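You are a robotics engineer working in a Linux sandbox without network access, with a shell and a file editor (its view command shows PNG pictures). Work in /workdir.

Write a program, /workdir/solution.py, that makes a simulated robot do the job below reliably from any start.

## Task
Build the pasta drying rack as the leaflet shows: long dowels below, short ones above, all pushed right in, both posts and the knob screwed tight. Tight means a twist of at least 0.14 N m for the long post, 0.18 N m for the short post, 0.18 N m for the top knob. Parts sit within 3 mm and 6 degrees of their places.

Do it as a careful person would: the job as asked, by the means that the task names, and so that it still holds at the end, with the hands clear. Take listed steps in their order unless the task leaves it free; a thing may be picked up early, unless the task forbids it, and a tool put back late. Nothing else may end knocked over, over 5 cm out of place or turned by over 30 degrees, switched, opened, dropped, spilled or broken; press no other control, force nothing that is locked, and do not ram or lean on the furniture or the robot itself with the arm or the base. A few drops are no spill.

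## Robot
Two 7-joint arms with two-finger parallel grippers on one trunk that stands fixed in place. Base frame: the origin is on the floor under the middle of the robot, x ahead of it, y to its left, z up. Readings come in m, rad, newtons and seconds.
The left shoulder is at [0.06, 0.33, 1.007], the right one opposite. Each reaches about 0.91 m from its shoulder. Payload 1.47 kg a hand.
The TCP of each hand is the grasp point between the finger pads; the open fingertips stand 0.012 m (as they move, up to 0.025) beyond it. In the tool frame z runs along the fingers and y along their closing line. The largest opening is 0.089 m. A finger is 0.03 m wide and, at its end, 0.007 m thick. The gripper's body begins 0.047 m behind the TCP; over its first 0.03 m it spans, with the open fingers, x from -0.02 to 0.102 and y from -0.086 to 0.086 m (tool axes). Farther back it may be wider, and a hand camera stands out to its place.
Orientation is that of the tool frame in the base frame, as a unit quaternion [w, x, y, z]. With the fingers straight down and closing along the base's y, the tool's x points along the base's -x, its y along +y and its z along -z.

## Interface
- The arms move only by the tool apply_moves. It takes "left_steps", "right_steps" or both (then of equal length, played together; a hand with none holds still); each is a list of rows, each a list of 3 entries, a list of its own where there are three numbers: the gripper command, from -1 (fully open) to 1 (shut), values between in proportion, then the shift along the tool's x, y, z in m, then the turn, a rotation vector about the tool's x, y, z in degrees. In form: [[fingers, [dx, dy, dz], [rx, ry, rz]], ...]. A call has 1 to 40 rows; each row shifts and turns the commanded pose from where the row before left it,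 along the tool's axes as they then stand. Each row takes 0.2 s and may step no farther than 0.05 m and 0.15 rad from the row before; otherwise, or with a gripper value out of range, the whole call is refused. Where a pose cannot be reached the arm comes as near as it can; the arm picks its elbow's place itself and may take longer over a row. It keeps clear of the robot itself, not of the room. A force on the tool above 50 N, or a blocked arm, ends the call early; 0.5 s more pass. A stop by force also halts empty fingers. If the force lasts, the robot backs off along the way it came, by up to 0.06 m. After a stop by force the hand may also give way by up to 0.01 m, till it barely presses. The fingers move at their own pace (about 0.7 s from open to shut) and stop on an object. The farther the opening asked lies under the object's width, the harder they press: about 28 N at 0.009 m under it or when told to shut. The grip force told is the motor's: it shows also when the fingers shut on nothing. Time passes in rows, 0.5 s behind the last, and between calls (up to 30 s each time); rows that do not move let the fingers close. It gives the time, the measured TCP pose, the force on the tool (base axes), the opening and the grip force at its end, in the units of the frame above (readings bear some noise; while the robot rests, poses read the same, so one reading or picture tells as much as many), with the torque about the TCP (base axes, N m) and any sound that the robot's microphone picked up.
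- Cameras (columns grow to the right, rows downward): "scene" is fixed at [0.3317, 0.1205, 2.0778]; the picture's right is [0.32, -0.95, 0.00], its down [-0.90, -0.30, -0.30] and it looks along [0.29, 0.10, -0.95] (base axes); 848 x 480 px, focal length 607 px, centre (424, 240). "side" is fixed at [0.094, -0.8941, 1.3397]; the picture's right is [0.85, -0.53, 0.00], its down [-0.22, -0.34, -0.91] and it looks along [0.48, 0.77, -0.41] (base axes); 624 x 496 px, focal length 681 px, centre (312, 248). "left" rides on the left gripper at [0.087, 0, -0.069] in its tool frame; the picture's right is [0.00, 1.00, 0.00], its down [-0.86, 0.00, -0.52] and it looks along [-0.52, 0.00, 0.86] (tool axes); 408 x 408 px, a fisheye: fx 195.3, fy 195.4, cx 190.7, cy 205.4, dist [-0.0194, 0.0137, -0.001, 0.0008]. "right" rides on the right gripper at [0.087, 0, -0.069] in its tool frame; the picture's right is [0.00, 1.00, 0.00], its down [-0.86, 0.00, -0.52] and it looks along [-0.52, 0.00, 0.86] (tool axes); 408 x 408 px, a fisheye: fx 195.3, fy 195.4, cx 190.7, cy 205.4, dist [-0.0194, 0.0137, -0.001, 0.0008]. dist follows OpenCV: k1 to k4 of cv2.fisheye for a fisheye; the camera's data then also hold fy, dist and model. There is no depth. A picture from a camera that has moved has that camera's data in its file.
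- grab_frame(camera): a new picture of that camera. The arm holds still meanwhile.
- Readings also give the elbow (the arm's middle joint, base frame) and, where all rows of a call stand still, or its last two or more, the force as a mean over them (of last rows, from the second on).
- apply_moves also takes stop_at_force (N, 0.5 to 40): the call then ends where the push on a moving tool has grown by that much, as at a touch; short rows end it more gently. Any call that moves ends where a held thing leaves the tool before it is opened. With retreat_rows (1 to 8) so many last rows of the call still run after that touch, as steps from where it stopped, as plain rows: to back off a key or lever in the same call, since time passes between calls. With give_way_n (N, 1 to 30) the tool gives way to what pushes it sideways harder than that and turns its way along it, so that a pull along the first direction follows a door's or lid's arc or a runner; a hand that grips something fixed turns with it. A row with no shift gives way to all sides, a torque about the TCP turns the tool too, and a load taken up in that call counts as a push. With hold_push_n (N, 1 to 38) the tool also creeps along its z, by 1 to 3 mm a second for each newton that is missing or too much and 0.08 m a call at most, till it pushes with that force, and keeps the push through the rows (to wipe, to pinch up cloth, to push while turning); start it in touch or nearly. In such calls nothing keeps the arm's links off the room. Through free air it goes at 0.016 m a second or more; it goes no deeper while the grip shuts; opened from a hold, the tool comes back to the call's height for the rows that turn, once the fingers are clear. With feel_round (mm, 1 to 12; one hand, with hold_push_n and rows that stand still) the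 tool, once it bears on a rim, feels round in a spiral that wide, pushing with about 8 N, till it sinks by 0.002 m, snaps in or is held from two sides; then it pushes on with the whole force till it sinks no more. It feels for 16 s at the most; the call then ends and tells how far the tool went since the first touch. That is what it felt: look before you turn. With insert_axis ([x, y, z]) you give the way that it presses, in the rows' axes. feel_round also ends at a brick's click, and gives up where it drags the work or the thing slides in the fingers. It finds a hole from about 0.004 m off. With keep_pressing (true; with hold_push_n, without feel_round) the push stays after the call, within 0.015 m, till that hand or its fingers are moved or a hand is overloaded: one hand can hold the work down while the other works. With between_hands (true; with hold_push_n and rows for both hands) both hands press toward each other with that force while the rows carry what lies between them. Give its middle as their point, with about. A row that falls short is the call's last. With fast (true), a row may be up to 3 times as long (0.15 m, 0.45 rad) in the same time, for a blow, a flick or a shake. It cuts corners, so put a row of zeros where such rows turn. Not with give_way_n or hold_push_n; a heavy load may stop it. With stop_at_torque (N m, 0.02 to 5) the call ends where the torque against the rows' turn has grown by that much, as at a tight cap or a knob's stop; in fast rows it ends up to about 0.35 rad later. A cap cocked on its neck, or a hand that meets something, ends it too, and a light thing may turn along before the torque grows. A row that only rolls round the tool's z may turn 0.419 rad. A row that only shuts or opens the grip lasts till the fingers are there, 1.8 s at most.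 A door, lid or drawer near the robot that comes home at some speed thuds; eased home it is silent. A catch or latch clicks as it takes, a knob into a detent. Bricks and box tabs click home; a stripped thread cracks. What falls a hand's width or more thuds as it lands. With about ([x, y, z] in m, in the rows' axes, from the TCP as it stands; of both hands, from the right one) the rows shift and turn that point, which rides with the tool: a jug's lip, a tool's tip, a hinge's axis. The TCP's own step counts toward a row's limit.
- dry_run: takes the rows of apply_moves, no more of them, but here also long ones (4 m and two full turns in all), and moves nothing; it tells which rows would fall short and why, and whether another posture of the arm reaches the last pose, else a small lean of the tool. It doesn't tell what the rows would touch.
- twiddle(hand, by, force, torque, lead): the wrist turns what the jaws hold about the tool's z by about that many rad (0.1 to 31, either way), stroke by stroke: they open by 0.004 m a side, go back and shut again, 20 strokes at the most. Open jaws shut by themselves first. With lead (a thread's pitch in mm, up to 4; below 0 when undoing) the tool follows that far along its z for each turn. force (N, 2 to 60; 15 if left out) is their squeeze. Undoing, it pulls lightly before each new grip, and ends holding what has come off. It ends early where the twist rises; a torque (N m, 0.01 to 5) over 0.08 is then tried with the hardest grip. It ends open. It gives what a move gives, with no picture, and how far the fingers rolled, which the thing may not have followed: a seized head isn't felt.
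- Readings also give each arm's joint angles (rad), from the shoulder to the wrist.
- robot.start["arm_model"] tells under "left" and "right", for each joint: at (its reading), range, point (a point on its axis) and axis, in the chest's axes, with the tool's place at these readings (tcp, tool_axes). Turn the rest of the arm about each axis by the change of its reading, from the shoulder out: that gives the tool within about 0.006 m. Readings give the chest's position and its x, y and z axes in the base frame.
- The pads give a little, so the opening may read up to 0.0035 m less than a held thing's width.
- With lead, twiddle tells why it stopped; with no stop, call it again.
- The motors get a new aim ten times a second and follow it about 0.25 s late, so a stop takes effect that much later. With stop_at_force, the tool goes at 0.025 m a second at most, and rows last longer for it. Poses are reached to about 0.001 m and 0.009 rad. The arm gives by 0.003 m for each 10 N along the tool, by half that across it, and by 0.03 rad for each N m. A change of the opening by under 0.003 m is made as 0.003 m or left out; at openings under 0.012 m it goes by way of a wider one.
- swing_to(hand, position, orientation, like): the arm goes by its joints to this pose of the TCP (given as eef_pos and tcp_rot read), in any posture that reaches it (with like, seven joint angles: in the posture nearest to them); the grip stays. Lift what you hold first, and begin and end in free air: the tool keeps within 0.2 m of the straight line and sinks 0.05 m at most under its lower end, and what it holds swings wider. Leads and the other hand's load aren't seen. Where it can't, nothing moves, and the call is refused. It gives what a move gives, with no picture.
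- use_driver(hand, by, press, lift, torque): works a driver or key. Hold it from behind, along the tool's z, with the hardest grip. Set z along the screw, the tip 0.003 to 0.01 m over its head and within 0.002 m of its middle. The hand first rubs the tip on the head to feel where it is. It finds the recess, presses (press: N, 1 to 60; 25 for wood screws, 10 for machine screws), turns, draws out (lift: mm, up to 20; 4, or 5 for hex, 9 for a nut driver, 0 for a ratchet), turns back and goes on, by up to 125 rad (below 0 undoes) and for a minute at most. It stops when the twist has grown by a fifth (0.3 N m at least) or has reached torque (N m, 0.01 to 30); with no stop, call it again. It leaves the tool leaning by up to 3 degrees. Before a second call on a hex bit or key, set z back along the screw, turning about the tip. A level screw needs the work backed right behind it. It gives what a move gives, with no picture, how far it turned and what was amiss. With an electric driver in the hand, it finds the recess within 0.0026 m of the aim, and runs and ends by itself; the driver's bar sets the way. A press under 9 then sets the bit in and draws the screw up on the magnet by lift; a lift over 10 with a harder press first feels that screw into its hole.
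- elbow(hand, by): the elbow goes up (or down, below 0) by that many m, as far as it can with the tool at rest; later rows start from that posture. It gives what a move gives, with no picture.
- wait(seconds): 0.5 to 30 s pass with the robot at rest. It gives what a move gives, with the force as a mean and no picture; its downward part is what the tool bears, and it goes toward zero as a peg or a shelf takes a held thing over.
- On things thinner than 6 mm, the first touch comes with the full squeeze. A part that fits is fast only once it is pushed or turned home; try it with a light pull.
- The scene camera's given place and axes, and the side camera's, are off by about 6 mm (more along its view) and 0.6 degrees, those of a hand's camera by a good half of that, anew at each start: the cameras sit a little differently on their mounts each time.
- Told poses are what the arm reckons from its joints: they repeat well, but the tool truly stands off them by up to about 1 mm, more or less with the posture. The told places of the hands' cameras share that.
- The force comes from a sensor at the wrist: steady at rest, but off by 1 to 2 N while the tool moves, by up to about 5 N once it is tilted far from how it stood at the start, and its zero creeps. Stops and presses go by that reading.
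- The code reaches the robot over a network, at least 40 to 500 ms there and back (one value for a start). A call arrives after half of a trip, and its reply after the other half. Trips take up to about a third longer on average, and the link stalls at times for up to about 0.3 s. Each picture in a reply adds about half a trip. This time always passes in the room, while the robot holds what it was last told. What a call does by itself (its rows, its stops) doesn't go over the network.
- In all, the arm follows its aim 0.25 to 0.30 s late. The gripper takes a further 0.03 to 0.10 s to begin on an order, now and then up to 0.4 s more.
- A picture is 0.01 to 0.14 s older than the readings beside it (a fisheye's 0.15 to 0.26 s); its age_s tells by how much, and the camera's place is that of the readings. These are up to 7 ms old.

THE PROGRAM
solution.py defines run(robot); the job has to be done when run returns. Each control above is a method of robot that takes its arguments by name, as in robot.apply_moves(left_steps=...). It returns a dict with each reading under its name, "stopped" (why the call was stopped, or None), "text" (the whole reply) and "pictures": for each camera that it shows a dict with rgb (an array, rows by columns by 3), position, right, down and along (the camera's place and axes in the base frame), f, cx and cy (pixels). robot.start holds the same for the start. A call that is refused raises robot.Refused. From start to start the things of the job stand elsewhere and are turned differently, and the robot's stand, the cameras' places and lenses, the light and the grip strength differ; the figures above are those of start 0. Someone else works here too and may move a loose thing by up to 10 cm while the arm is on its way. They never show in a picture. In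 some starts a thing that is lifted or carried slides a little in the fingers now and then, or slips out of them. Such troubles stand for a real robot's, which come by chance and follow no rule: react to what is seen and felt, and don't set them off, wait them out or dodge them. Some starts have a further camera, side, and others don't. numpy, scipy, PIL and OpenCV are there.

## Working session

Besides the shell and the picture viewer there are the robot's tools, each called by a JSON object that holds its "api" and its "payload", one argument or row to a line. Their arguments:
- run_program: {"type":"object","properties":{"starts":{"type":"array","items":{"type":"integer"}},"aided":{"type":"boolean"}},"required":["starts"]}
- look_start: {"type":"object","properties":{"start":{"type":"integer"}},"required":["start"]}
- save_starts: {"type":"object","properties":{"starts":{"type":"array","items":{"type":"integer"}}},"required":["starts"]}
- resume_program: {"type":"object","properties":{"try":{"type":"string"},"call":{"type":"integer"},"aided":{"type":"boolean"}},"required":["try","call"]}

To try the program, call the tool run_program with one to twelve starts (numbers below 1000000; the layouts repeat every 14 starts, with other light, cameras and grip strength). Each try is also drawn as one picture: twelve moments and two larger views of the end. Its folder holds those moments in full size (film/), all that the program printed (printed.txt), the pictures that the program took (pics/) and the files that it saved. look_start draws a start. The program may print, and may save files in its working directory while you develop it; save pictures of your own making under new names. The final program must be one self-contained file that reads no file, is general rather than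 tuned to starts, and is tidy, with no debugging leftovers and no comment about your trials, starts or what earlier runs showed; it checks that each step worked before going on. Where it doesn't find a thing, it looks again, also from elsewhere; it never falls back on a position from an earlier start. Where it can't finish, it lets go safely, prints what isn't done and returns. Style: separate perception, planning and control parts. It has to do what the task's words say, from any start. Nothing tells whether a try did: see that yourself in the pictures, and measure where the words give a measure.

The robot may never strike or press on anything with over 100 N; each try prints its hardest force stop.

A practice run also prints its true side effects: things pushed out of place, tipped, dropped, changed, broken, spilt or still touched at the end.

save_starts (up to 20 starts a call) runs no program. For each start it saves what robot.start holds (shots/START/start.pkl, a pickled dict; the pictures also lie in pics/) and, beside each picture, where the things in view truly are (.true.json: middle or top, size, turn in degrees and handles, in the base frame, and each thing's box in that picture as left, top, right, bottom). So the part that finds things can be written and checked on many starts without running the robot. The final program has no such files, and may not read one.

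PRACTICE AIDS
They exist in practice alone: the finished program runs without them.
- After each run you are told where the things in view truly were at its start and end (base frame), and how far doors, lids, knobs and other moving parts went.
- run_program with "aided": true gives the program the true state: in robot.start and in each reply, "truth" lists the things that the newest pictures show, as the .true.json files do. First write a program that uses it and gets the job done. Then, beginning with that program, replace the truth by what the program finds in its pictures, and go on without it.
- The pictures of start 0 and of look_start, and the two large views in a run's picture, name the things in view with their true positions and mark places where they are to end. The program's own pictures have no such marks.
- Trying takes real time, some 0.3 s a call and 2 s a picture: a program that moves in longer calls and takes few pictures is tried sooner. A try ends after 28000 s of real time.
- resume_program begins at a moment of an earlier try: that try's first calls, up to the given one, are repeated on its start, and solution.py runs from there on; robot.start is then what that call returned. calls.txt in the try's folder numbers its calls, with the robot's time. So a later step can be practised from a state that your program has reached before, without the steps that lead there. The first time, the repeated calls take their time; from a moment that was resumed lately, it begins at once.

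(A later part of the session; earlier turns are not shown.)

```bash
cd /workdir && ls && wc -l dev/src/* && cat dev/src/00_head.py dev/src/10_parts.py
```

```text
dev
pics
runs
shots
solution.py
start0
view
   49 dev/src/00_head.py
   89 dev/src/10_parts.py
  208 dev/src/20_percep.py
   68 dev/src/30_plan.py
  149 dev/src/40_control.py
  563 total
"""Builds the pasta drying rack.

The foot is drawn within reach of both arms. Each tier is then a post screwed onto the stack, a hub slid onto
the post and four dowels pushed into the hub while the other hand holds it. The knob closes the stack.
"""
import cv2
import numpy as np
from scipy.spatial.transform import Rotation

UP = np.array([0.0, 0.0, 1.0])


class Trouble(Exception):
    """A step did not work."""


def unit(vectors):
    return vectors / (np.linalg.norm(vectors, axis=-1, keepdims=True) + 1e-12)


def turn(axis, degrees):
    return Rotation.from_euler(axis, degrees, degrees=True).as_matrix()


def rotation_vector(matrix):
    return Rotation.from_matrix(matrix).as_rotvec()


def rotation_matrix(vector):
    return cv2.Rodrigues(np.asarray(vector, float))[0]


def bearing(degrees):
    """The level unit vector that points at this angle from the base's x axis."""
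    return np.array([np.cos(np.radians(degrees)), np.sin(np.radians(degrees)), 0.0])


def angle_of(vector):
    return float(np.degrees(np.arctan2(vector[1], vector[0])))


def wrap(degrees, period=360.0):
    return (degrees + period / 2) % period - period / 2


def at_height(point, z):
    return np.array([point[0], point[1], z])


# ---------------------------------------------------------------- the parts (m)

class Kind:
    """A turned part. Its profile lists (height, radius) round the convex piece by which it is seen."""

    def __init__(self, name, wood, profile, in_tray, grip, width, lying=False):
        self.name, self.wood, self.lying = name, wood, lying
        self.profile = np.array(profile, float)
        self.in_tray = in_tray      # its origin over the table, as it is laid out
        self.grip = grip            # where the pads take it, over its origin
        self.width = width          # between the pads
        self.radius = self.profile[:, 1].max()
        self.length = np.ptp(self.profile[:, 0])
        self.middle = (self.profile[0, 0] + self.profile[-1, 0]) / 2


def rod(low, high, radius, bevel):
    return [(low, 0), (low, radius - bevel), (low + bevel, radius),
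            (high - bevel, radius), (high, radius - bevel), (high, 0)]


FOOT = Kind('foot', 'dark', [(0, 0), (0, 0.084), (0.001, 0.085), (0.008, 0.085), (0.011, 0.082),
                             (0.022, 0.02), (0.022, 0)], 0.0, 0.028, 0.008)
HUB = Kind('hub', 'dark', rod(0, 0.026, 0.029, 0.0015), 0.005, 0.013, 0.057)
LONG_POST = Kind('long post', 'light', rod(0, 0.105, 0.014, 0.001), 0.005, 0.0735, 0.028)
SHORT_POST = Kind('short post', 'light', rod(0, 0.062, 0.014, 0.001), 0.005, 0.035, 0.028)
KNOB = Kind('knob', 'light', [(0.016, 0), (0.016, 0.011), (0.021, 0.0158), (0.026, 0.017), (0.031, 0.0152),
                              (0.035, 0.009), (0.036, 0)], 0.005, 0.024, 0.034)
LONG_DOWEL = Kind('long dowel', 'light', rod(-0.0775, 0.0775, 0.005, 0.001), 0.021, 0.0, 0.010, lying=True)
SHORT_DOWEL = Kind('short dowel', 'light', rod(-0.0575, 0.0575, 0.005, 0.001), 0.021, 0.0, 0.010, lying=True)

TABLE_GUESS = 0.74      # the hand cameras measure the true height
FOOT_HEIGHT = 0.022
TENON_AND_STUD = 0.038  # how far a post stands over its shoulder
STUD = 0.012
HOLE_RADIUS = 0.0053
HOLE_DEPTH = 0.0195


class Thing:
    """A part at a place, with the direction of its axis."""

    def __init__(self, kind, place, axis=UP):
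        self.kind, self.place, self.axis = kind, np.array(place, float), np.array(axis, float)
        self.support = 0.0      # the share of its outline that the last pictures bore out

    def copy(self):
        return Thing(self.kind, self.place, self.axis)

    @property
    def centre(self):
        return self.place + self.axis * self.kind.middle

    def outline(self, eye, spacing=0.005):
        """Points on the silhouette as seen from the eye, and the outward directions across it."""
        heights, radii = self.kind.profile.T
        rise, spread = np.diff(heights), np.diff(radii)
        length = np.hypot(rise, spread)
        face_up, face_out = -spread / length, rise / length
        height = (eye - self.place) @ self.axis
        toward = eye - self.place - height * self.axis + 1e-6
        distance = np.linalg.norm(toward)
        toward /= distance
        aside = np.cross(self.axis, toward)

        count = int(np.clip(2 * np.pi * self.kind.radius / spacing * 2, 16, 64))
        round_ = (np.arange(count) + 0.5) * 2 * np.pi / count
        facing = (face_up * (height - heights[:-1]) - face_out * radii[:-1])[:, None] \
            + (face_out * distance)[:, None] * np.cos(round_) > 0
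        face, step = np.nonzero(facing[:-1] != facing[1:])
        h, r, angle = heights[face + 1], radii[face + 1], round_[step]
        up, out = face_up[face] + face_up[face + 1], face_out[face] + face_out[face + 1]
        on_ring = np.ones(len(h), bool)
        for i in np.nonzero((rise > 0.01) & (np.abs(spread) < 1e-6) & (radii[:-1] < distance))[0]:
            along = np.linspace(heights[i], heights[i + 1], int(rise[i] / spacing / 1.5) + 3)[1:-1]
            for side in (-1, 1):
                ones = np.ones(len(along))
                h, r = np.r_[h, along], np.r_[r, ones * radii[i]]
                angle = np.r_[angle, ones * side * np.arccos(radii[i] / distance)]
                up, out, on_ring = np.r_[up, 0 * ones], np.r_[out, ones], np.r_[on_ring, ones < 0]

        radial = np.outer(np.cos(angle), toward) + np.outer(np.sin(angle), aside)
        points = self.place + np.outer(h, self.axis) + r[:, None] * radial
        tangents = np.where(on_ring[:, None], np.cross(self.axis, radial), self.axis)
        across = unit(np.cross(tangents, points - eye))
        outward = np.outer(up, self.axis) + out[:, None] * radial
        return points, across * np.sign(np.sum(across * outward, axis=1))[:, None]
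```

```bash
cd /workdir && cat dev/src/20_percep.py
```

```text
# ---------------------------------------------------------------- perception

def ramp(values, low, high):
    return np.clip((values - low) / (high - low), 0, 1).astype(np.float32)


class View:
    """A picture, its camera, and maps of where it shows light and dark wood."""

    def __init__(self, picture, mount, grippers=()):
        """The mount is the camera's shift and turn off its told pose, in its own axes."""
        self.mount = mount
        self.told_place = np.array(picture['position'], float)
        self.told_axes = Rotation.from_matrix(
            np.array([picture['right'], picture['down'], picture['along']], float).T).as_matrix()
        self.focal = np.array([picture['f'], picture.get('fy', picture['f'])], float)
        self.centre = np.array([picture['cx'], picture['cy']], float)
        self.fisheye = np.array(picture['dist'], float) if picture.get('model') == 'fisheye' else None
        self.rgb = cv2.GaussianBlur(np.asarray(picture['rgb'], np.float32), (0, 0), 0.6)
        self.classify()
        self.clear = np.ones(self.rgb.shape[:2], np.float32)
        if self.fisheye is not None:
            rows, columns = np.indices(self.clear.shape)
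            self.clear[np.hypot(columns - self.centre[0], rows - self.centre[1]) > 1.02 * self.focal[0]] = 0
        for gripper in grippers:
            self.hide(*gripper)

    def classify(self):
        red, green, blue = np.log(self.rgb + 6).transpose(2, 0, 1)
        self.green = (green - red > 0.04) & (green - blue > 0.04) & (green > np.log(50))
        cast = np.median((red - blue)[self.green]) if self.green.mean() > 0.03 else 0.0
        warmth = red - blue - cast
        wood = ramp(warmth, 0.15, 0.33) * ramp(red - green - cast / 2, 0.0, 0.1)
        yellowness = (green - blue - cast / 2) / np.maximum(warmth, 0.15)
        light = ramp(cv2.GaussianBlur(yellowness, (0, 0), 0.7), 0.46, 0.58)
        self.wood = {'light': wood * light, 'dark': wood * (1 - light)}

    def hide(self, place, axes, opening):
        """Blanks the part of the picture in which a gripper stands."""
        half = opening / 2
        boxes = [((-0.04, 0.034), (-0.055, 0.055), (-0.13, -0.05))]
        for side in (-1, 1):
            boxes += [((-0.015, 0.015), (side * half, side * (half + 0.009)), (-0.02, 0.026 - 1.6 * opening ** 2)),
                      ((-0.017, 0.017), (side * (half + 0.004), side * (half + 0.022)), (-0.047, -0.004)),
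                      ((-0.017, 0.017), (side * (half + 0.004), side * (half + 0.045)), (-0.06, -0.03))]
        for box in boxes:
            grid = np.meshgrid(*(np.linspace(*span, 4) for span in box))
            points = place + np.stack(grid, -1).reshape(-1, 3) @ axes.T
            points = points[unit(points - self.place) @ self.axes[:, 2] > 0.25]
            if len(points) > 3:
                hull = cv2.convexHull(np.round(self.project(points)).astype(np.int32))
                cv2.fillConvexPoly(self.clear, hull, 0)
                cv2.polylines(self.clear, [hull], True, 0, 3)

    @property
    def place(self):
        return self.told_place + self.told_axes @ self.mount[:3]

    @property
    def axes(self):
        return self.told_axes @ rotation_matrix(self.mount[3:])

    def bend(self, angle):
        return angle * (1 + sum(k * angle ** (2 * i + 2) for i, k in enumerate(self.fisheye)))

    def project(self, points):
        local = (points - self.place) @ self.axes
        flat, depth = local[..., :2], local[..., 2:]
        if self.fisheye is None:
            return self.centre + self.focal * flat / depth
        off = np.linalg.norm(flat, axis=-1, keepdims=True) + 1e-12
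        return self.centre + self.focal * flat / off * self.bend(np.arctan2(off, depth))

    def rays(self, pixels):
        flat = (np.asarray(pixels, float) - self.centre) / self.focal
        off = np.linalg.norm(flat, axis=-1, keepdims=True) + 1e-12
        if self.fisheye is None:
            angle = np.arctan(off)
        else:
            angle = off
            for _ in range(5):
                angle = angle + off - self.bend(angle)
        return np.concatenate([flat / off * np.sin(angle), np.cos(angle)], -1) @ self.axes.T

    def on_level(self, pixels, z):
        rays = self.rays(pixels)
        return self.place + rays * (z - self.place[2]) / np.minimum(rays[..., 2:], -0.05)

    @staticmethod
    def sample(image, pixels):
        grid = np.asarray(pixels, np.float32)
        flat = grid.reshape(-1, grid.shape[-2], 2)
        values = cv2.remap(image, flat, None, cv2.INTER_LINEAR, borderMode=cv2.BORDER_CONSTANT)
        return values.reshape(grid.shape[:-1] + image.shape[2:])

    def edges(self, thing, reach):
        """Follows a thing's outline. Gives its points that are in clear view, the outward directions,
        how far out (as an angle) the wood's edge lies from each, and whether there is one."""
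        points, across = thing.outline(self.place)
        pixels = self.project(points)
        outward = self.project(points + 1e-4 * across) - pixels
        per_pixel = 1e-4 / np.linalg.norm(outward, axis=1) / np.linalg.norm(points - self.place, axis=1)
        steps = np.arange(-reach - 3, reach + 3.1, 0.5)
        lines = pixels[:, None] + steps[:, None] * unit(outward)[:, None]
        clear = self.sample(self.clear, lines)
        colour, wood = self.sample(self.rgb, lines), self.sample(self.wood[thing.kind.wood], lines)
        change = np.linalg.norm(colour[:, 8:-4] - colour[:, 4:-8], axis=2)
        leaves = np.maximum(wood[:, 1:-11], wood[:, 3:-9]) - np.minimum(wood[:, 9:-3], wood[:, 11:-1])
        score = np.sqrt(change) * leaves * clear[:, 3:-9] * clear[:, 9:-3]
        peak = (change[:, 1:-1] >= change[:, :-2]) & (change[:, 1:-1] > change[:, 2:])
        best = np.argmax(score[:, 1:-1] * peak, axis=1) + 1
        row = np.arange(len(points))
        before, here, after = (change[row, best + i] for i in (-1, 0, 1))
        offset = steps[6 + best] + 0.25 * np.clip((before - after) / np.minimum(before - 2 * here + after, -1e-3), -2, 2)
        found = peak[row, best - 1] & (leaves[row, best] > 0.3) & (score[row, best] > 1.2)
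        seen = clear[:, len(steps) // 2 - 3:len(steps) // 2 + 4].min(axis=1) > 0.9
        return points[seen], across[seen], (offset * per_pixel)[seen], found[seen]

    def search(self, kind, z, allowed, lying=False):
        """Things of a kind with their origins at height z that suit the wood in the picture, the best first.
        allowed tells for an array of places which of them count."""
        wood, block = self.wood[kind.wood], 24
        level = z + (0 if lying else kind.middle)
        soft = cv2.GaussianBlur(wood, (0, 0), 0.7)
        filled = cv2.dilate(wood, np.ones((1, 1) if kind.wood == 'light' else (15, 15), np.uint8))
        pixels = np.argwhere((filled > 0.6) | (self.clear == 0))[:, ::-1]
        pixels = pixels[(pixels.sum(axis=1) % 2 == 0)]
        pixels = pixels[allowed(self.on_level(pixels, level))]
        cells = pixels[:, 0] // block * 1000 + pixels[:, 1] // block
        hits = []
        for cell in np.unique(cells):
            group = pixels[cells == cell]
            middle = group.mean(axis=0)
            centre = self.on_level(middle, level)
            for axis in [bearing(a) for a in range(0, 180, 4)] if lying else [UP]:
                points, across = Thing(kind, centre - axis * kind.middle, axis).outline(self.place, 0.008)
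                inner, outer = (group[:, None] + self.project(points + across * gap) - middle for gap in (-0.004, 0.004))
                clear = self.sample(self.clear, inner) * self.sample(self.clear, outer)
                contrast = clear * (self.sample(soft, inner) - self.sample(soft, outer))
                scores = contrast.sum(axis=1) / np.maximum(clear.sum(axis=1), 0.6 * len(points))
                hits.append((scores.max(), group[np.argmax(scores)], axis))
        things = []
        for score, pixel, axis in sorted(hits, key=lambda hit: -hit[0]):
            thing = Thing(kind, self.on_level(pixel, level) - axis * kind.middle, axis)
            if score > 0.3 and len(things) < 10 and all(separation(thing, other) > kind.radius + 0.005 for other in things):
                things.append(thing)
        return things


def separation(thing, other):
    """How far a thing's centre lies from the nearest point on the other's axis."""
    offset = thing.centre - other.centre
    along = np.clip(offset @ other.axis, -other.kind.length / 2, other.kind.length / 2)
    return np.linalg.norm(offset - along * other.axis)


def fit(things, views, doubts, reach=6, mount=None):
    """Moves the things till their outlines lie on the edges in the views.

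    doubts holds for each thing by how much it may be off: along x, y, z (m) and about them (rad).
    If a mount is given, it is corrected too, and the things may rise or sink together.
    """
    shared = 7 * len(things)
    spread = np.concatenate([np.r_[doubt, 0.002] for doubt in doubts]
                            + [[0.004] * 3 + [0.006] * 3 + [0.03] if mount is not None else [1e-7] * 7])
    moved = np.zeros(shared + 7)
    for reach in (reach, reach, max(reach // 2, 3), 3, 2, 2):
        rows, gaps, owners, seen = [], [], [], np.zeros(len(things))
        for view in views:
            eye, axes, focal = view.place, view.axes, view.focal[0]
            for i, thing in enumerate(things):
                points, across, offsets, found = view.edges(thing, reach)
                seen[i] += len(points)
                points, across = points[found], across[found]
                distance = np.linalg.norm(points - eye, axis=1, keepdims=True)
                row = np.zeros((len(points), shared + 7))
                row[:, 7 * i:7 * i + 3] = across / distance
                row[:, 7 * i + 3:7 * i + 6] = np.cross(points - thing.centre, across) / distance
                row[:, 7 * i + 6] = 195 / focal
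                row[:, shared:shared + 3] = -across @ axes / distance
                row[:, shared + 3:shared + 6] = np.cross(across, (points - eye) / distance) @ axes
                row[:, -1:] = across[:, 2:] / distance
                rows.append(row * focal)
                gaps.append(offsets[found] * focal - 195 * moved[7 * i + 6])
                owners.append(np.full(len(points), i))
        rows, gaps, owners = np.concatenate(rows) * spread, np.concatenate(gaps), np.concatenate(owners)
        step = np.zeros_like(moved)
        for width in (reach / 2, reach / 3, 0.8, 0.6):
            weights = 1 / (1 + ((gaps - rows @ step) / width) ** 2) ** 2
            step = np.linalg.solve(rows.T @ (rows * weights[:, None]) + np.eye(len(step)),
                                   rows.T @ (weights * gaps) - moved / spread)
        close = np.abs(gaps - rows @ step) < 1.0
        step *= spread
        moved += step
        for i, thing in enumerate(things):
            centre = thing.centre + step[7 * i:7 * i + 3] + UP * step[-1]
            thing.axis = rotation_matrix(step[7 * i + 3:7 * i + 6]) @ thing.axis
            thing.place = centre - thing.axis * thing.kind.middle
            thing.support = close[owners == i].sum() / max(seen[i], 10 * len(views))
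        if mount is not None:
            mount += step[shared:-1]
    return moved[-1]


STANDING = (0.02, 0.02, 0.0005, 1e-4, 1e-4, 1e-4)
LYING = (0.02, 0.02, 0.0005, 1e-4, 1e-4, 0.1)
```

```bash
cd /workdir && cat dev/src/30_plan.py dev/src/40_control.py
```

```text
# ---------------------------------------------------------------- planning

def tool_axes(heading, pitch):
    """Tool axes with the fingers tipped by pitch from straight down toward the heading, camera uppermost."""
    return turn('z', heading) @ turn('y', -pitch) @ np.diag([1.0, -1.0, -1.0])


class Chain:
    """Kinematics of one arm, and routes for it in joint space."""
    REST = np.array([0.0, 0.3, 0.0, 1.6, 0.0, 0.6, 0.0])
    STIFF = np.array([0.6, 0.5, 0.8, 0.1, 0.7, 0.2, 0.15])
    LONGEST_LEG = 1.1

    def __init__(self, start, side):
        model = start['arm_model'][side]
        axes, chest = np.array(start['chest axes']).T, np.array(start['chest position'])
        self.zero, self.limits = np.array(model['at']), np.array(model['range'])
        self.points = np.array(model['point']) @ axes.T + chest
        self.axes = np.array(model['axis']) @ axes.T
        self.axes /= np.linalg.norm(self.axes, axis=1)[:, None]
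        self.tcp = axes @ np.array(model['tcp']) + chest
        self.tool = Rotation.from_matrix(axes @ np.array(model['tool_axes']).T).as_matrix()
        self.shoulder = self.points[1]

    def forward(self, joints):
        """The TCP, the tool axes, and a point and a direction of every joint."""
        frame, shift, points, axes = np.eye(3), np.zeros(3), [], []
        for point, axis, angle in zip(self.points, self.axes, joints - self.zero):
            points.append(frame @ point + shift)
            axes.append(frame @ axis)
            step = rotation_matrix(axis * angle)
            shift = shift + frame @ (point - step @ point)
            frame = frame @ step
        return frame @ self.tcp + shift, frame @ self.tool, np.array(points), np.array(axes)

    def solve(self, place, axes, seed, rest=None):
        """Joints for a pose, leaning toward rest, and the distance by which they miss it."""
        joints = np.array(seed, float)
        rest = joints.copy() if rest is None else rest
        for left in range(70, 0, -1):
            tcp, tool, points, joint_axes = self.forward(joints)
            error = np.r_[place - tcp, 0.3 * rotation_vector(axes @ tool.T)]
            jacobian = np.vstack([np.cross(joint_axes, tcp - points).T, 0.3 * joint_axes.T])
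            step = jacobian.T @ np.linalg.solve(jacobian @ jacobian.T + 1e-4 * np.eye(6), error)
            if left > 12:
                swivel = np.linalg.svd(jacobian)[2][-1]
                step += 0.4 * swivel * (swivel @ (self.STIFF * (rest - joints)))
            step *= min(1.0, 0.3 / (np.abs(step).max() + 1e-9))
            joints = np.clip(joints + step, self.limits[:, 0] + 0.03, self.limits[:, 1] - 0.03)
        return joints, float(np.linalg.norm(error))

    def posture(self, place, axes):
        """The usual posture for a pose, or None if the pose is out of reach."""
        joints, miss = self.solve(place, axes, self.REST, self.REST)
        return joints if miss < 0.001 else None

    def route(self, first, last, splits=4):
        """Postures from first to last, in legs that are short and keep near the straight line."""
        begin, end = self.forward(first)[0], self.forward(last)[0]
        middle = (first + last) / 2
        place, axes = self.forward(middle)[:2]
        straight = np.linalg.norm(place - (begin + end) / 2) < 0.04 and place[2] > min(begin[2], end[2]) - 0.015
        if splits == 0 or (straight and np.abs(last - first).max() < self.LONGEST_LEG):
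            return [last]
        middle = self.solve((begin + end) / 2, axes, middle)[0]
        return self.route(first, middle, splits - 1) + self.route(middle, last, splits - 1)


# ---------------------------------------------------------------- control

class Body:
    """The robot with its newest readings."""

    def __init__(self, robot):
        self.robot = robot
        self.readings = robot.start
        self.hands = {side: Hand(self, side) for side in ('left', 'right')}

    def call(self, control, **arguments):
        reply = getattr(self.robot, control)(**arguments)
        if 'left_eef_pos' in reply:
            self.readings = reply
        return reply

    def picture(self, camera):
        return self.robot.grab_frame(camera=camera)['pictures'][camera]

    def step_both(self, aims):
        """One row that takes both hands to their aims, given as {hand: (place, axes)}."""
        rows = {hand.side + '_steps': hand.rows_to(*aim, count=1) for hand, aim in aims.items()}
        stopped = self.call('apply_moves', **rows)['stopped']
        for hand, aim in aims.items():
            hand.aim = hand.pose if stopped else aim
        return stopped


class Hand:
    """One arm with its gripper. It keeps track of the commanded pose, from which all rows start."""
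    WIDEST = 0.089

    def __init__(self, body, side):
        self.body, self.side = body, side
        self.sign = 1 if side == 'left' else -1
        self.chain = Chain(body.robot.start, side)
        self.aim = self.pose
        self.fingers = 1.0 if self.reading('finger_force') > 5 else self.command_for(self.width)

    def reading(self, name):
        return np.array(self.body.readings[f'{self.side}_{name}'], float)

    @property
    def pose(self):
        w, x, y, z = self.reading('tcp_rot')
        return self.reading('eef_pos'), Rotation.from_quat([x, y, z, w]).as_matrix()

    @property
    def place(self):
        return self.reading('eef_pos')

    @property
    def width(self):
        return float(self.reading('grip_width'))

    @property
    def joints(self):
        return self.reading('joint angles')

    @property
    def force(self):
        return self.reading('contact_force')

    @property
    def torque(self):
        return self.reading('ft_torque')

    def command_for(self, opening):
        return float(np.clip(1 - 2 * opening / self.WIDEST, -1, 1))

    def rows_between(self, poses):
        rows = []
        for (place, axes), (next_place, next_axes) in zip(poses, poses[1:]):
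            rows.append([self.fingers, (axes.T @ (next_place - place)).tolist(),
                         np.degrees(rotation_vector(axes.T @ next_axes)).tolist()])
        return rows

    def line_to(self, place, axes, step=0.04, count=None):
        begin, begin_axes = self.aim
        vector = rotation_vector(begin_axes.T @ axes)
        count = count or int(max(np.linalg.norm(place - begin) / step, np.linalg.norm(vector) / 0.13)) + 1
        return [(begin + (place - begin) * t, begin_axes @ rotation_matrix(vector * t))
                for t in np.linspace(0, 1, count + 1)[1:]]

    def rows_to(self, place, axes, count):
        return self.rows_between([self.aim] + self.line_to(place, axes, count=count))

    def follow(self, poses, **options):
        """Goes through the poses, one row each. Tells why it was stopped, if it was."""
        for first in range(0, len(poses), 40):
            part = poses[first:first + 40]
            rows = self.rows_between([self.aim] + part)
            stopped = self.body.call('apply_moves', **{self.side + '_steps': rows}, **options)['stopped']
            self.aim = self.pose if stopped else part[-1]
            if stopped:
                return stopped
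        return None

    def move(self, place, axes=None, step=0.04, **options):
        axes = self.aim[1] if axes is None else axes
        return self.follow(self.line_to(np.asarray(place, float), axes, step), **options)

    def shift(self, offset, **options):
        return self.move(self.aim[0] + offset, **options)

    def corrected(self, place, axes, gain=1.0):
        """The aim that makes up for the way in which the arm stands off the pose."""
        now, now_axes = self.pose
        lag = rotation_matrix(0.7 * gain * rotation_vector(axes @ now_axes.T))
        return self.aim[0] + gain * (place - now), lag @ self.aim[1]

    def settle(self, place, axes):
        """Goes to a pose in free air, as exactly as the arm can."""
        self.move(place, axes)
        for _ in range(2):
            if np.linalg.norm(self.place - place) > 0.0005:
                self.move(*self.corrected(place, axes, 0.8))
        if np.linalg.norm(self.place - place) > 0.003:
            raise Trouble(f'the {self.side} arm does not get to {np.round(place, 3)}')

    def rest(self, rows=1):
        self.follow([self.aim] * rows)

    def open(self, opening):
        self.fingers = self.command_for(opening)
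        self.rest()

    def close(self):
        self.fingers = 1.0
        self.rest()
        return self.width

    def travel(self, place, axes, opening=None):
        """Goes by the joints to the usual posture for a pose."""
        posture = self.chain.posture(place, axes)
        if posture is None:
            raise Trouble(f'{np.round(place, 3)} is out of reach of the {self.side} arm')
        for joints in self.chain.route(self.joints, posture):
            aim = self.chain.forward(joints)[:2]
            x, y, z, w = Rotation.from_matrix(aim[1]).as_quat()
            stopped = self.body.call('swing_to', hand=self.side, position=aim[0].tolist(),
                                     orientation=[w, x, y, z], like=joints.tolist())['stopped']
            self.aim = self.pose if stopped else aim
            if stopped and 'left the tool' not in stopped:
                raise Trouble(f'the {self.side} arm was stopped on its way: {stopped}')
        if opening is not None and abs(opening - self.width) > 0.003:
            self.open(opening)
```

```bash
cd /workdir && cat dev/x_common.py && cat dev/e12.py dev/e15.py dev/e16.py dev/e17.py
```

```text
# ---------------------------------------------------------------- DEV
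import pickle
np.set_printoptions(precision=4, suppress=True, linewidth=200)
PAD = np.array([-0.006, 0, 0.0145])
_call = Body.call
def _logged(self, control, **a):
    r = _call(self, control, **a)
    extra = [l for l in r['text'].split('\n') if not l.startswith(('left_','right_','time','chest','left joints','right joints','truth'))]
    if extra or r['stopped']: print('   !', control, r['time'], [e[:110] for e in extra] or r['stopped'])
    return r
Body.call = _logged
class X:
    def __init__(s, robot):
        s.b = Body(robot); s.L = s.b.hands['left']; s.R = s.b.hands['right']; s.T = {}; s.n = 0
        s.upd(robot.start.get('truth'))
    def upd(s, T):
        for t in T or []:
            old = s.T.setdefault(t['name'], [])
            old[:] = [o for o in old if o.get('_n') == s.n] + [dict(t, _n=s.n)]
    def truth(s, cam='scene', save=None):
        s.n += 1; r = s.b.robot.grab_frame(camera=cam); s.upd(r.get('truth'))
        if save: pickle.dump({'pic': r['pictures'][cam], 'state': {k:v for k,v in s.b.readings.items() if k not in ('pictures','arm_model')}, 'truth': r.get('truth')}, open(f'{save}.pkl','wb'))
    def near(s, name, p):
        t = min(s.T[name], key=lambda t: np.linalg.norm(np.array(t['centre'])-p))
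        if t['_n'] != s.n: print('   (old truth)', name)
        return np.array(t['centre']), t
    def show(s, *names):
        for n in names:
            for t in s.T.get(n, []):
                if t['_n'] == s.n and (n not in ('hub','long dowel','short dowel') or t['centre'][2] > 0.8): print('   T', n, t['centre'], 'yaw', t['yaw'], 'tilt', t['tilt'], t['foot_top_z'])
    def st(s, h, tag=''):
        print(f"{tag:10s} {h.side[0]} t={s.b.readings['time']:.0f} p={h.place} F={h.force} T={h.torque} w={h.width} q={np.round(h.joints,2)}")
    def park(s, h): h.travel(np.array([0.42, h.sign*0.42, 1.08]), tool_axes(0, 20))
    def radial(s, h, p): return angle_of(p - h.chain.shoulder)
    def hover(s, h, p, heading, z, opening=None):
        A = tool_axes(heading, 45); h.travel(at_height(p - A @ PAD, z), A, opening); return A
    def pick(s, h, name, guess, heading, dz, opening, hz=0.96, tag=None):
        s.hover(h, guess, heading, hz, opening); s.truth(h.side, tag); p, t = s.near(name, guess)
        if 'dowel' in name: heading = wrap(t['yaw']+90, 180)
        A = tool_axes(heading, 45); P = p + UP*dz - A @ PAD
        h.move(at_height(P, P[2]+0.03), A); h.settle(P, A); h.close(); s.st(h, 'got '+name)
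        h.shift(UP*0.03, step=0.015); return A, t
    def screw(s, h, p, name):
        A = tool_axes(0, 0); h.travel(p + UP*0.055, A, 0.05); h.settle(p + UP*0.01, A); h.settle(p, A); s.st(h, 'at screw')
        def roll(deg, sink=0.0, step=20, **kw):
            P, A = h.aim; n = int(abs(deg)/step)+1
            return h.follow([(P - UP*sink*min(1, 3*i/n), A @ turn('z', deg*i/n)) for i in range(1, n+1)], **kw)
        for k in range(7):
            roll(-np.degrees(2.85 - h.joints[6]), step=23)
            h.settle(p, h.aim[1]); h.close()
            h.shift(-UP*0.011)
            stop = roll(np.degrees(h.joints[6] + 2.85), 0.001, stop_at_torque=0.12); s.st(h, 'stroke')
            if stop: break
            h.shift(UP*0.011); p = at_height(p, p[2]-0.0011); h.open(0.045)
        for k in range(14):
            if h.force[2] < 12: h.shift(-UP*(15-h.force[2])*0.0007)
            roll(5); print('   fine', h.force, h.torque, h.joints[6])
            if h.torque[2] > 0.35: break
        h.move(h.place, h.pose[1]); h.open(0.05); h.shift(UP*0.06); s.truth(h.side); s.show(name, 'drying rack foot', 'hub')
    def put(s, h, name, axis, heading, seat, top, dz, tag=None, off=np.zeros(3)):
        """seat: z of the part's centre when down; top: how far above the seat it starts"""
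        A = s.hover(h, axis, heading, seat + dz + top + 0.03); s.truth(h.side, tag)
        axis = s.near('drying rack foot', axis)[0]; c, t = s.near(name, h.place); g = h.pose[1].T @ (c - h.place); print('   in hand', g + A.T@UP*dz, 'tilt', t['tilt'])
        P = at_height(axis, seat) - A @ g + off
        h.settle(P + UP*top, A); r = h.move(P - UP*0.003, step=0.004, stop_at_force=6); s.st(h, 'put %.1f mm' % ((h.place[2]-P[2])*1000))
        return P, A
    def dowel(s, ins, hol, name, zc, length, off=(0,0), crank=90, tag='d', feel=False):
        sg = ins.sign; d = 90*sg
        s.truth('scene'); axis = [np.array(t['centre']) for t in s.T['hub'] if abs(t['centre'][2]-zc) < 0.01][0] if any(abs(t['centre'][2]-zc) < 0.01 for t in s.T['hub']) else None
        g = min((np.array(t['centre']) for t in s.T[name] if 0.7 < t['centre'][2] < 0.8), key=lambda p: sg*p[1])
        A, t = s.pick(ins, name, g, 0, 0, 0.028, zc+0.05, tag+'a'); ins.move(at_height(ins.aim[0], zc+0.06))
        AH = s.hover(hol, axis, 45*sg, zc+0.08, 0.08); s.truth(hol.side, tag+'b'); axis, t = s.near('hub', axis); d += wrap(t['yaw'], 90)
        AH = tool_axes(d - 45*sg, 45); PH = axis - AH @ PAD
        hol.move(PH + UP*0.02, AH); hol.settle(PH, AH); hol.close(); s.st(hol, 'holder'); s.truth(hol.side, tag+'c')
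        A = tool_axes(d+180, 45); u = bearing(d)
        ins.travel(axis + u*(0.029+length/2+0.04) - A @ PAD + UP*0.05, A); ins.move(ins.aim[0] - UP*0.05 - u*0.025); s.truth(ins.side, tag+'d')
        axis, t = s.near('hub', axis); d = 90*sg + wrap(t['yaw'], 90); u = bearing(d); A = tool_axes(d+180, 45)
        c, t = s.near(name, ins.place); g = ins.pose[1].T @ (c - ins.place); print('   in hand', g, t['yaw'], t['tilt'], 'dir', d)
        P0 = axis + u*(0.029+length/2) - A @ g + bearing(d+90)*off[0] + UP*off[1]
        ins.settle(P0 + u*0.005, A); s.truth(ins.side, tag+'e'); ins.move(P0 - u*0.006, step=0.003, stop_at_force=4); s.st(ins, 'in %.1f' % ((P0-ins.place)@u*1000))
        if (P0-ins.place)@u < 0.003: raise Trouble('rim')
        PH, AH = hol.pose
        for k in range(16):
            depth = (P0-ins.place)@u + (hol.place-PH)@u
            aims = {ins: ins.corrected(P0 - u*((P0-ins.place)@u + 0.003), A), hol: hol.corrected(PH, AH)}
            s.b.step_both(aims); depth = (P0-ins.place)@u + (hol.place-PH)@u
            print('      push %.1f F %.1f' % (depth*1000, ins.force@u), end='')
            if depth > 0.0215 or (depth > 0.018 and ins.force@u > 22) or (feel and ins.force@u > 7): break
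        if feel:
            s.b.step_both({ins: ins.pose, hol: hol.pose}); ins.open(0.025); ins.shift(UP*0.035); P1 = axis + u*(0.029+length+0.0283) + UP*0.007
            ins.move(P1 + UP*0.04 + u*0.003); ins.close(); ins.settle(P1 + u*0.003, A); s.truth(ins.side, tag+'p'); ins.move(P1 - u*0.012, step=0.003, stop_at_force=4); print(); s.st(ins, 'end %.1f' % ((P1-ins.place)@u*1000))
            for k in range(20):
                s.b.step_both({ins: ins.corrected(P1 - u*((P1-ins.place)@u + 0.003), A), hol: hol.corrected(PH, AH)}); depth = (P1-ins.place)@u + (hol.place-PH)@u
                print('      push %.1f F %.1f' % (depth*1000, ins.force@u), end='')
                if ins.force@u > 38: break
            print(); s.st(ins, 'end'); s.st(hol, 'end'); s.truth(ins.side, tag+'q'); s.show(name, 'hub')
            s.b.step_both({ins: ins.pose, hol: hol.pose}); ins.shift(u*0.006); ins.shift(UP*0.04); ins.open(0.028); P = axis + u*(0.0105+length/2) - A @ PAD; ins.move(P+UP*0.03); ins.settle(P, A); ins.close()
        print(); s.truth(ins.side, tag+'f')
        s.b.step_both({ins: ins.pose, hol: hol.pose}); 
        hol.open(0.08); hol.shift(UP*0.06); s.truth(hol.side, tag+'g'); s.park(hol)
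        axis = s.near('hub', axis)[0]
        if crank:
            P, A = ins.pose; ins.aim = (P, A) if 0 else ins.aim
            for k in range(3):
                arc = [turn('z', sg*crank*(k*6+i)/18) for i in range(1, 7)]
                ins.follow([(axis + M @ (P-axis), M @ A) for M in arc])
            s.st(ins, 'crank')
        ins.open(0.028); ins.shift(UP*0.06); s.truth(ins.side, tag+'h'); print('   dist', [(round(float(np.linalg.norm((np.array(t['centre'])-s.near('hub',axis)[0])[:2])),4), t['yaw'], t['tilt']) for t in s.T[name] if t['centre'][2]>0.8]); s.show('hub')
def run(robot):
    x = X(robot); L, R = x.L, x.R
    x.park(L); x.park(R); x.truth('scene', 'scene0')
    foot = x.near('drying rack foot', np.zeros(3))[0]
    A = x.hover(L, foot, -10, 0.96, 0.03); x.truth('left', 'foot0'); foot = x.near('drying rack foot', foot)[0]
    P = at_height(foot, 0.768) - A @ np.array([-0.012, 0, 0.022])
    L.move(P + UP*0.02); L.settle(P + UP*0.01, A); L.move(P - UP*0.005, step=0.003, stop_at_force=3); x.st(L, 'touch'); print(P)
    L.settle(at_height(P, L.place[2]+0.003), A); L.close(); x.st(L, 'stud'); x.truth('left', 'foot1')
    axis = np.array([0.60, foot[1], 0]); L.shift(at_height(axis - foot, 0), step=0.015); x.st(L, 'dragged'); L.open(0.03); L.shift(UP*0.17); x.truth('left', 'foot2'); x.show('drying rack foot')
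    post = x.near('long post', foot)[0]
    x.pick(L, 'long post', post, x.radial(L, post), 0.002, 0.06, 0.99, 'post0'); L.move(at_height(L.aim[0], 0.93))
    x.put(L, 'long post', axis, -30, 0.766+0.0715, 0.018, 0.002, 'post1'); x.truth('left', 'post2'); x.show('long post')
    L.open(0.06); L.shift(UP*0.04 - 0.04*bearing(-30)); L.shift(UP*0.05); x.truth('left', 'post3'); x.show('long post', 'drying rack foot')
    axis = x.near('drying rack foot', foot)[0]
    x.screw(L, at_height(axis, 0.766+0.105), 'long post')
    L.shift(UP*0.04)
    hub, t = x.near('hub', np.array([0.6, 0.5, 0.75])); yaw = wrap(t['yaw'], 90)
    x.pick(L, 'hub', hub, yaw-20, 0, 0.072, 0.93, 'hub0'); L.move(at_height(L.aim[0], 0.97))
    x.put(L, 'hub', axis, -20, 0.880, 0.045, 0, 'hub1'); L.open(0.075); L.shift(UP*0.07); x.truth('left', 'hub2'); x.show('hub')
    x.park(L)
def run(robot):
    x = X(robot); L, R = x.L, x.R
    x.dowel(L, R, 'long dowel', 0.880, 0.155, (0,0), 90, 'd2', feel=True)
    x.dowel(L, R, 'long dowel', 0.880, 0.155, (0,0), 0, 'd3')
    x.park(L); x.truth('scene', 'scene1'); axis = x.near('drying rack foot', np.zeros(3))[0]; print('MARK', x.b.readings['time'])
    post = x.near('short post', axis)[0]
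    x.pick(R, 'short post', post, x.radial(R, post), -0.015, 0.06, 0.93, 'sp0'); R.move(at_height(R.aim[0], 0.9)); R.move(at_height(R.aim[0] - 0.08*bearing(x.radial(R, post)), 1.0))
    x.put(R, 'short post', axis, 45, 0.897+0.05, 0.018, -0.015, 'sp1'); x.truth('right', 'sp2'); x.show('short post')
    R.open(0.06); R.shift(UP*0.04 - 0.04*bearing(45)); R.shift(UP*0.05); x.truth('right', 'sp3'); x.show('short post', 'drying rack foot'); x.park(R)
    c = x.near('short post', axis)[0]
    x.screw(L, c + UP*0.012, 'short post'); L.shift(UP*0.03); x.park(L)
def run(robot):
    x = X(robot); L, R = x.L, x.R
    x.truth('scene', 'scene2'); axis = x.near('drying rack foot', np.zeros(3))[0]
    hub, t = x.near('hub', np.array([0.6, -0.3, 0.7])); yaw = wrap(t['yaw'], 90)
    x.pick(R, 'hub', hub, yaw+45, 0, 0.072, 0.93, 'hub0'); R.move(at_height(R.aim[0], 1.05))
    x.put(R, 'hub', axis, 45, 0.968, 0.045, 0, 'hub1'); R.open(0.075); R.shift(UP*0.07); x.truth('right', 'hub2'); x.show('hub')
    R.travel(np.array([0.55, -0.1, 1.05]), tool_axes(20, 45))
    zc = max(t['centre'][2] for t in x.T['hub'])
    for k in range(4): x.dowel(R, L, 'short dowel', zc, 0.115, (0,0), 90 if k < 3 else 45, f's{k}')
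    R.shift(UP*0.03); print('MARK', x.b.readings['time'])
    x.truth('scene', 'scene3'); knob = x.near('top knob', axis)[0]
    x.pick(R, 'top knob', knob, x.radial(R, knob), 0.006, 0.06, 0.93, 'k0'); R.move(at_height(R.aim[0], 0.9)); R.move(at_height(R.aim[0] - 0.05*bearing(x.radial(R, knob)), 1.06))
    x.put(R, 'top knob', axis, 45, zc+0.013+0.004+0.018, 0.018, 0.006, 'k1'); x.truth('right', 'k2'); x.show('top knob')
    R.open(0.06); R.shift(UP*0.06); x.truth('right', 'k3'); x.show('top knob', 'drying rack foot'); x.park(R)
    c = x.near('top knob', axis)[0]
    x.screw(L, c + UP*0.016, 'top knob'); x.park(L); x.truth('scene', 'scene4')
def run(robot):
    x = X(robot); L, R = x.L, x.R
    x.hover(R, np.array([0.601,0.191,0]), 45, 1.07); A = tool_axes(45,45)
    x.b.call('wait', seconds=0.5); x.truth('right', 'k1')
    axis = x.near('short post', R.place)[0]; c = x.near('top knob', R.place)[0]; g = R.pose[1].T @ (c - R.place); g[1] = 0
    P = at_height(axis, 1.006) - A @ g - np.array([0.0005,0.0005,0])
    R.settle(P + UP*0.011, A); R.move(P - UP*0.008, step=0.003); x.st(R, 'put %.1f' % ((R.place[2]-P[2])*1000)); R.move(R.place, A); x.truth('right', 'k2'); x.show('top knob')
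    R.open(0.06); R.shift(UP*0.06); x.truth('right', 'k3'); x.show('top knob', 'drying rack foot'); x.park(R)
    c = x.near('top knob', axis)[0]
    x.screw(L, c + UP*0.016, 'top knob'); x.park(L); x.truth('scene', 'scene4')
```

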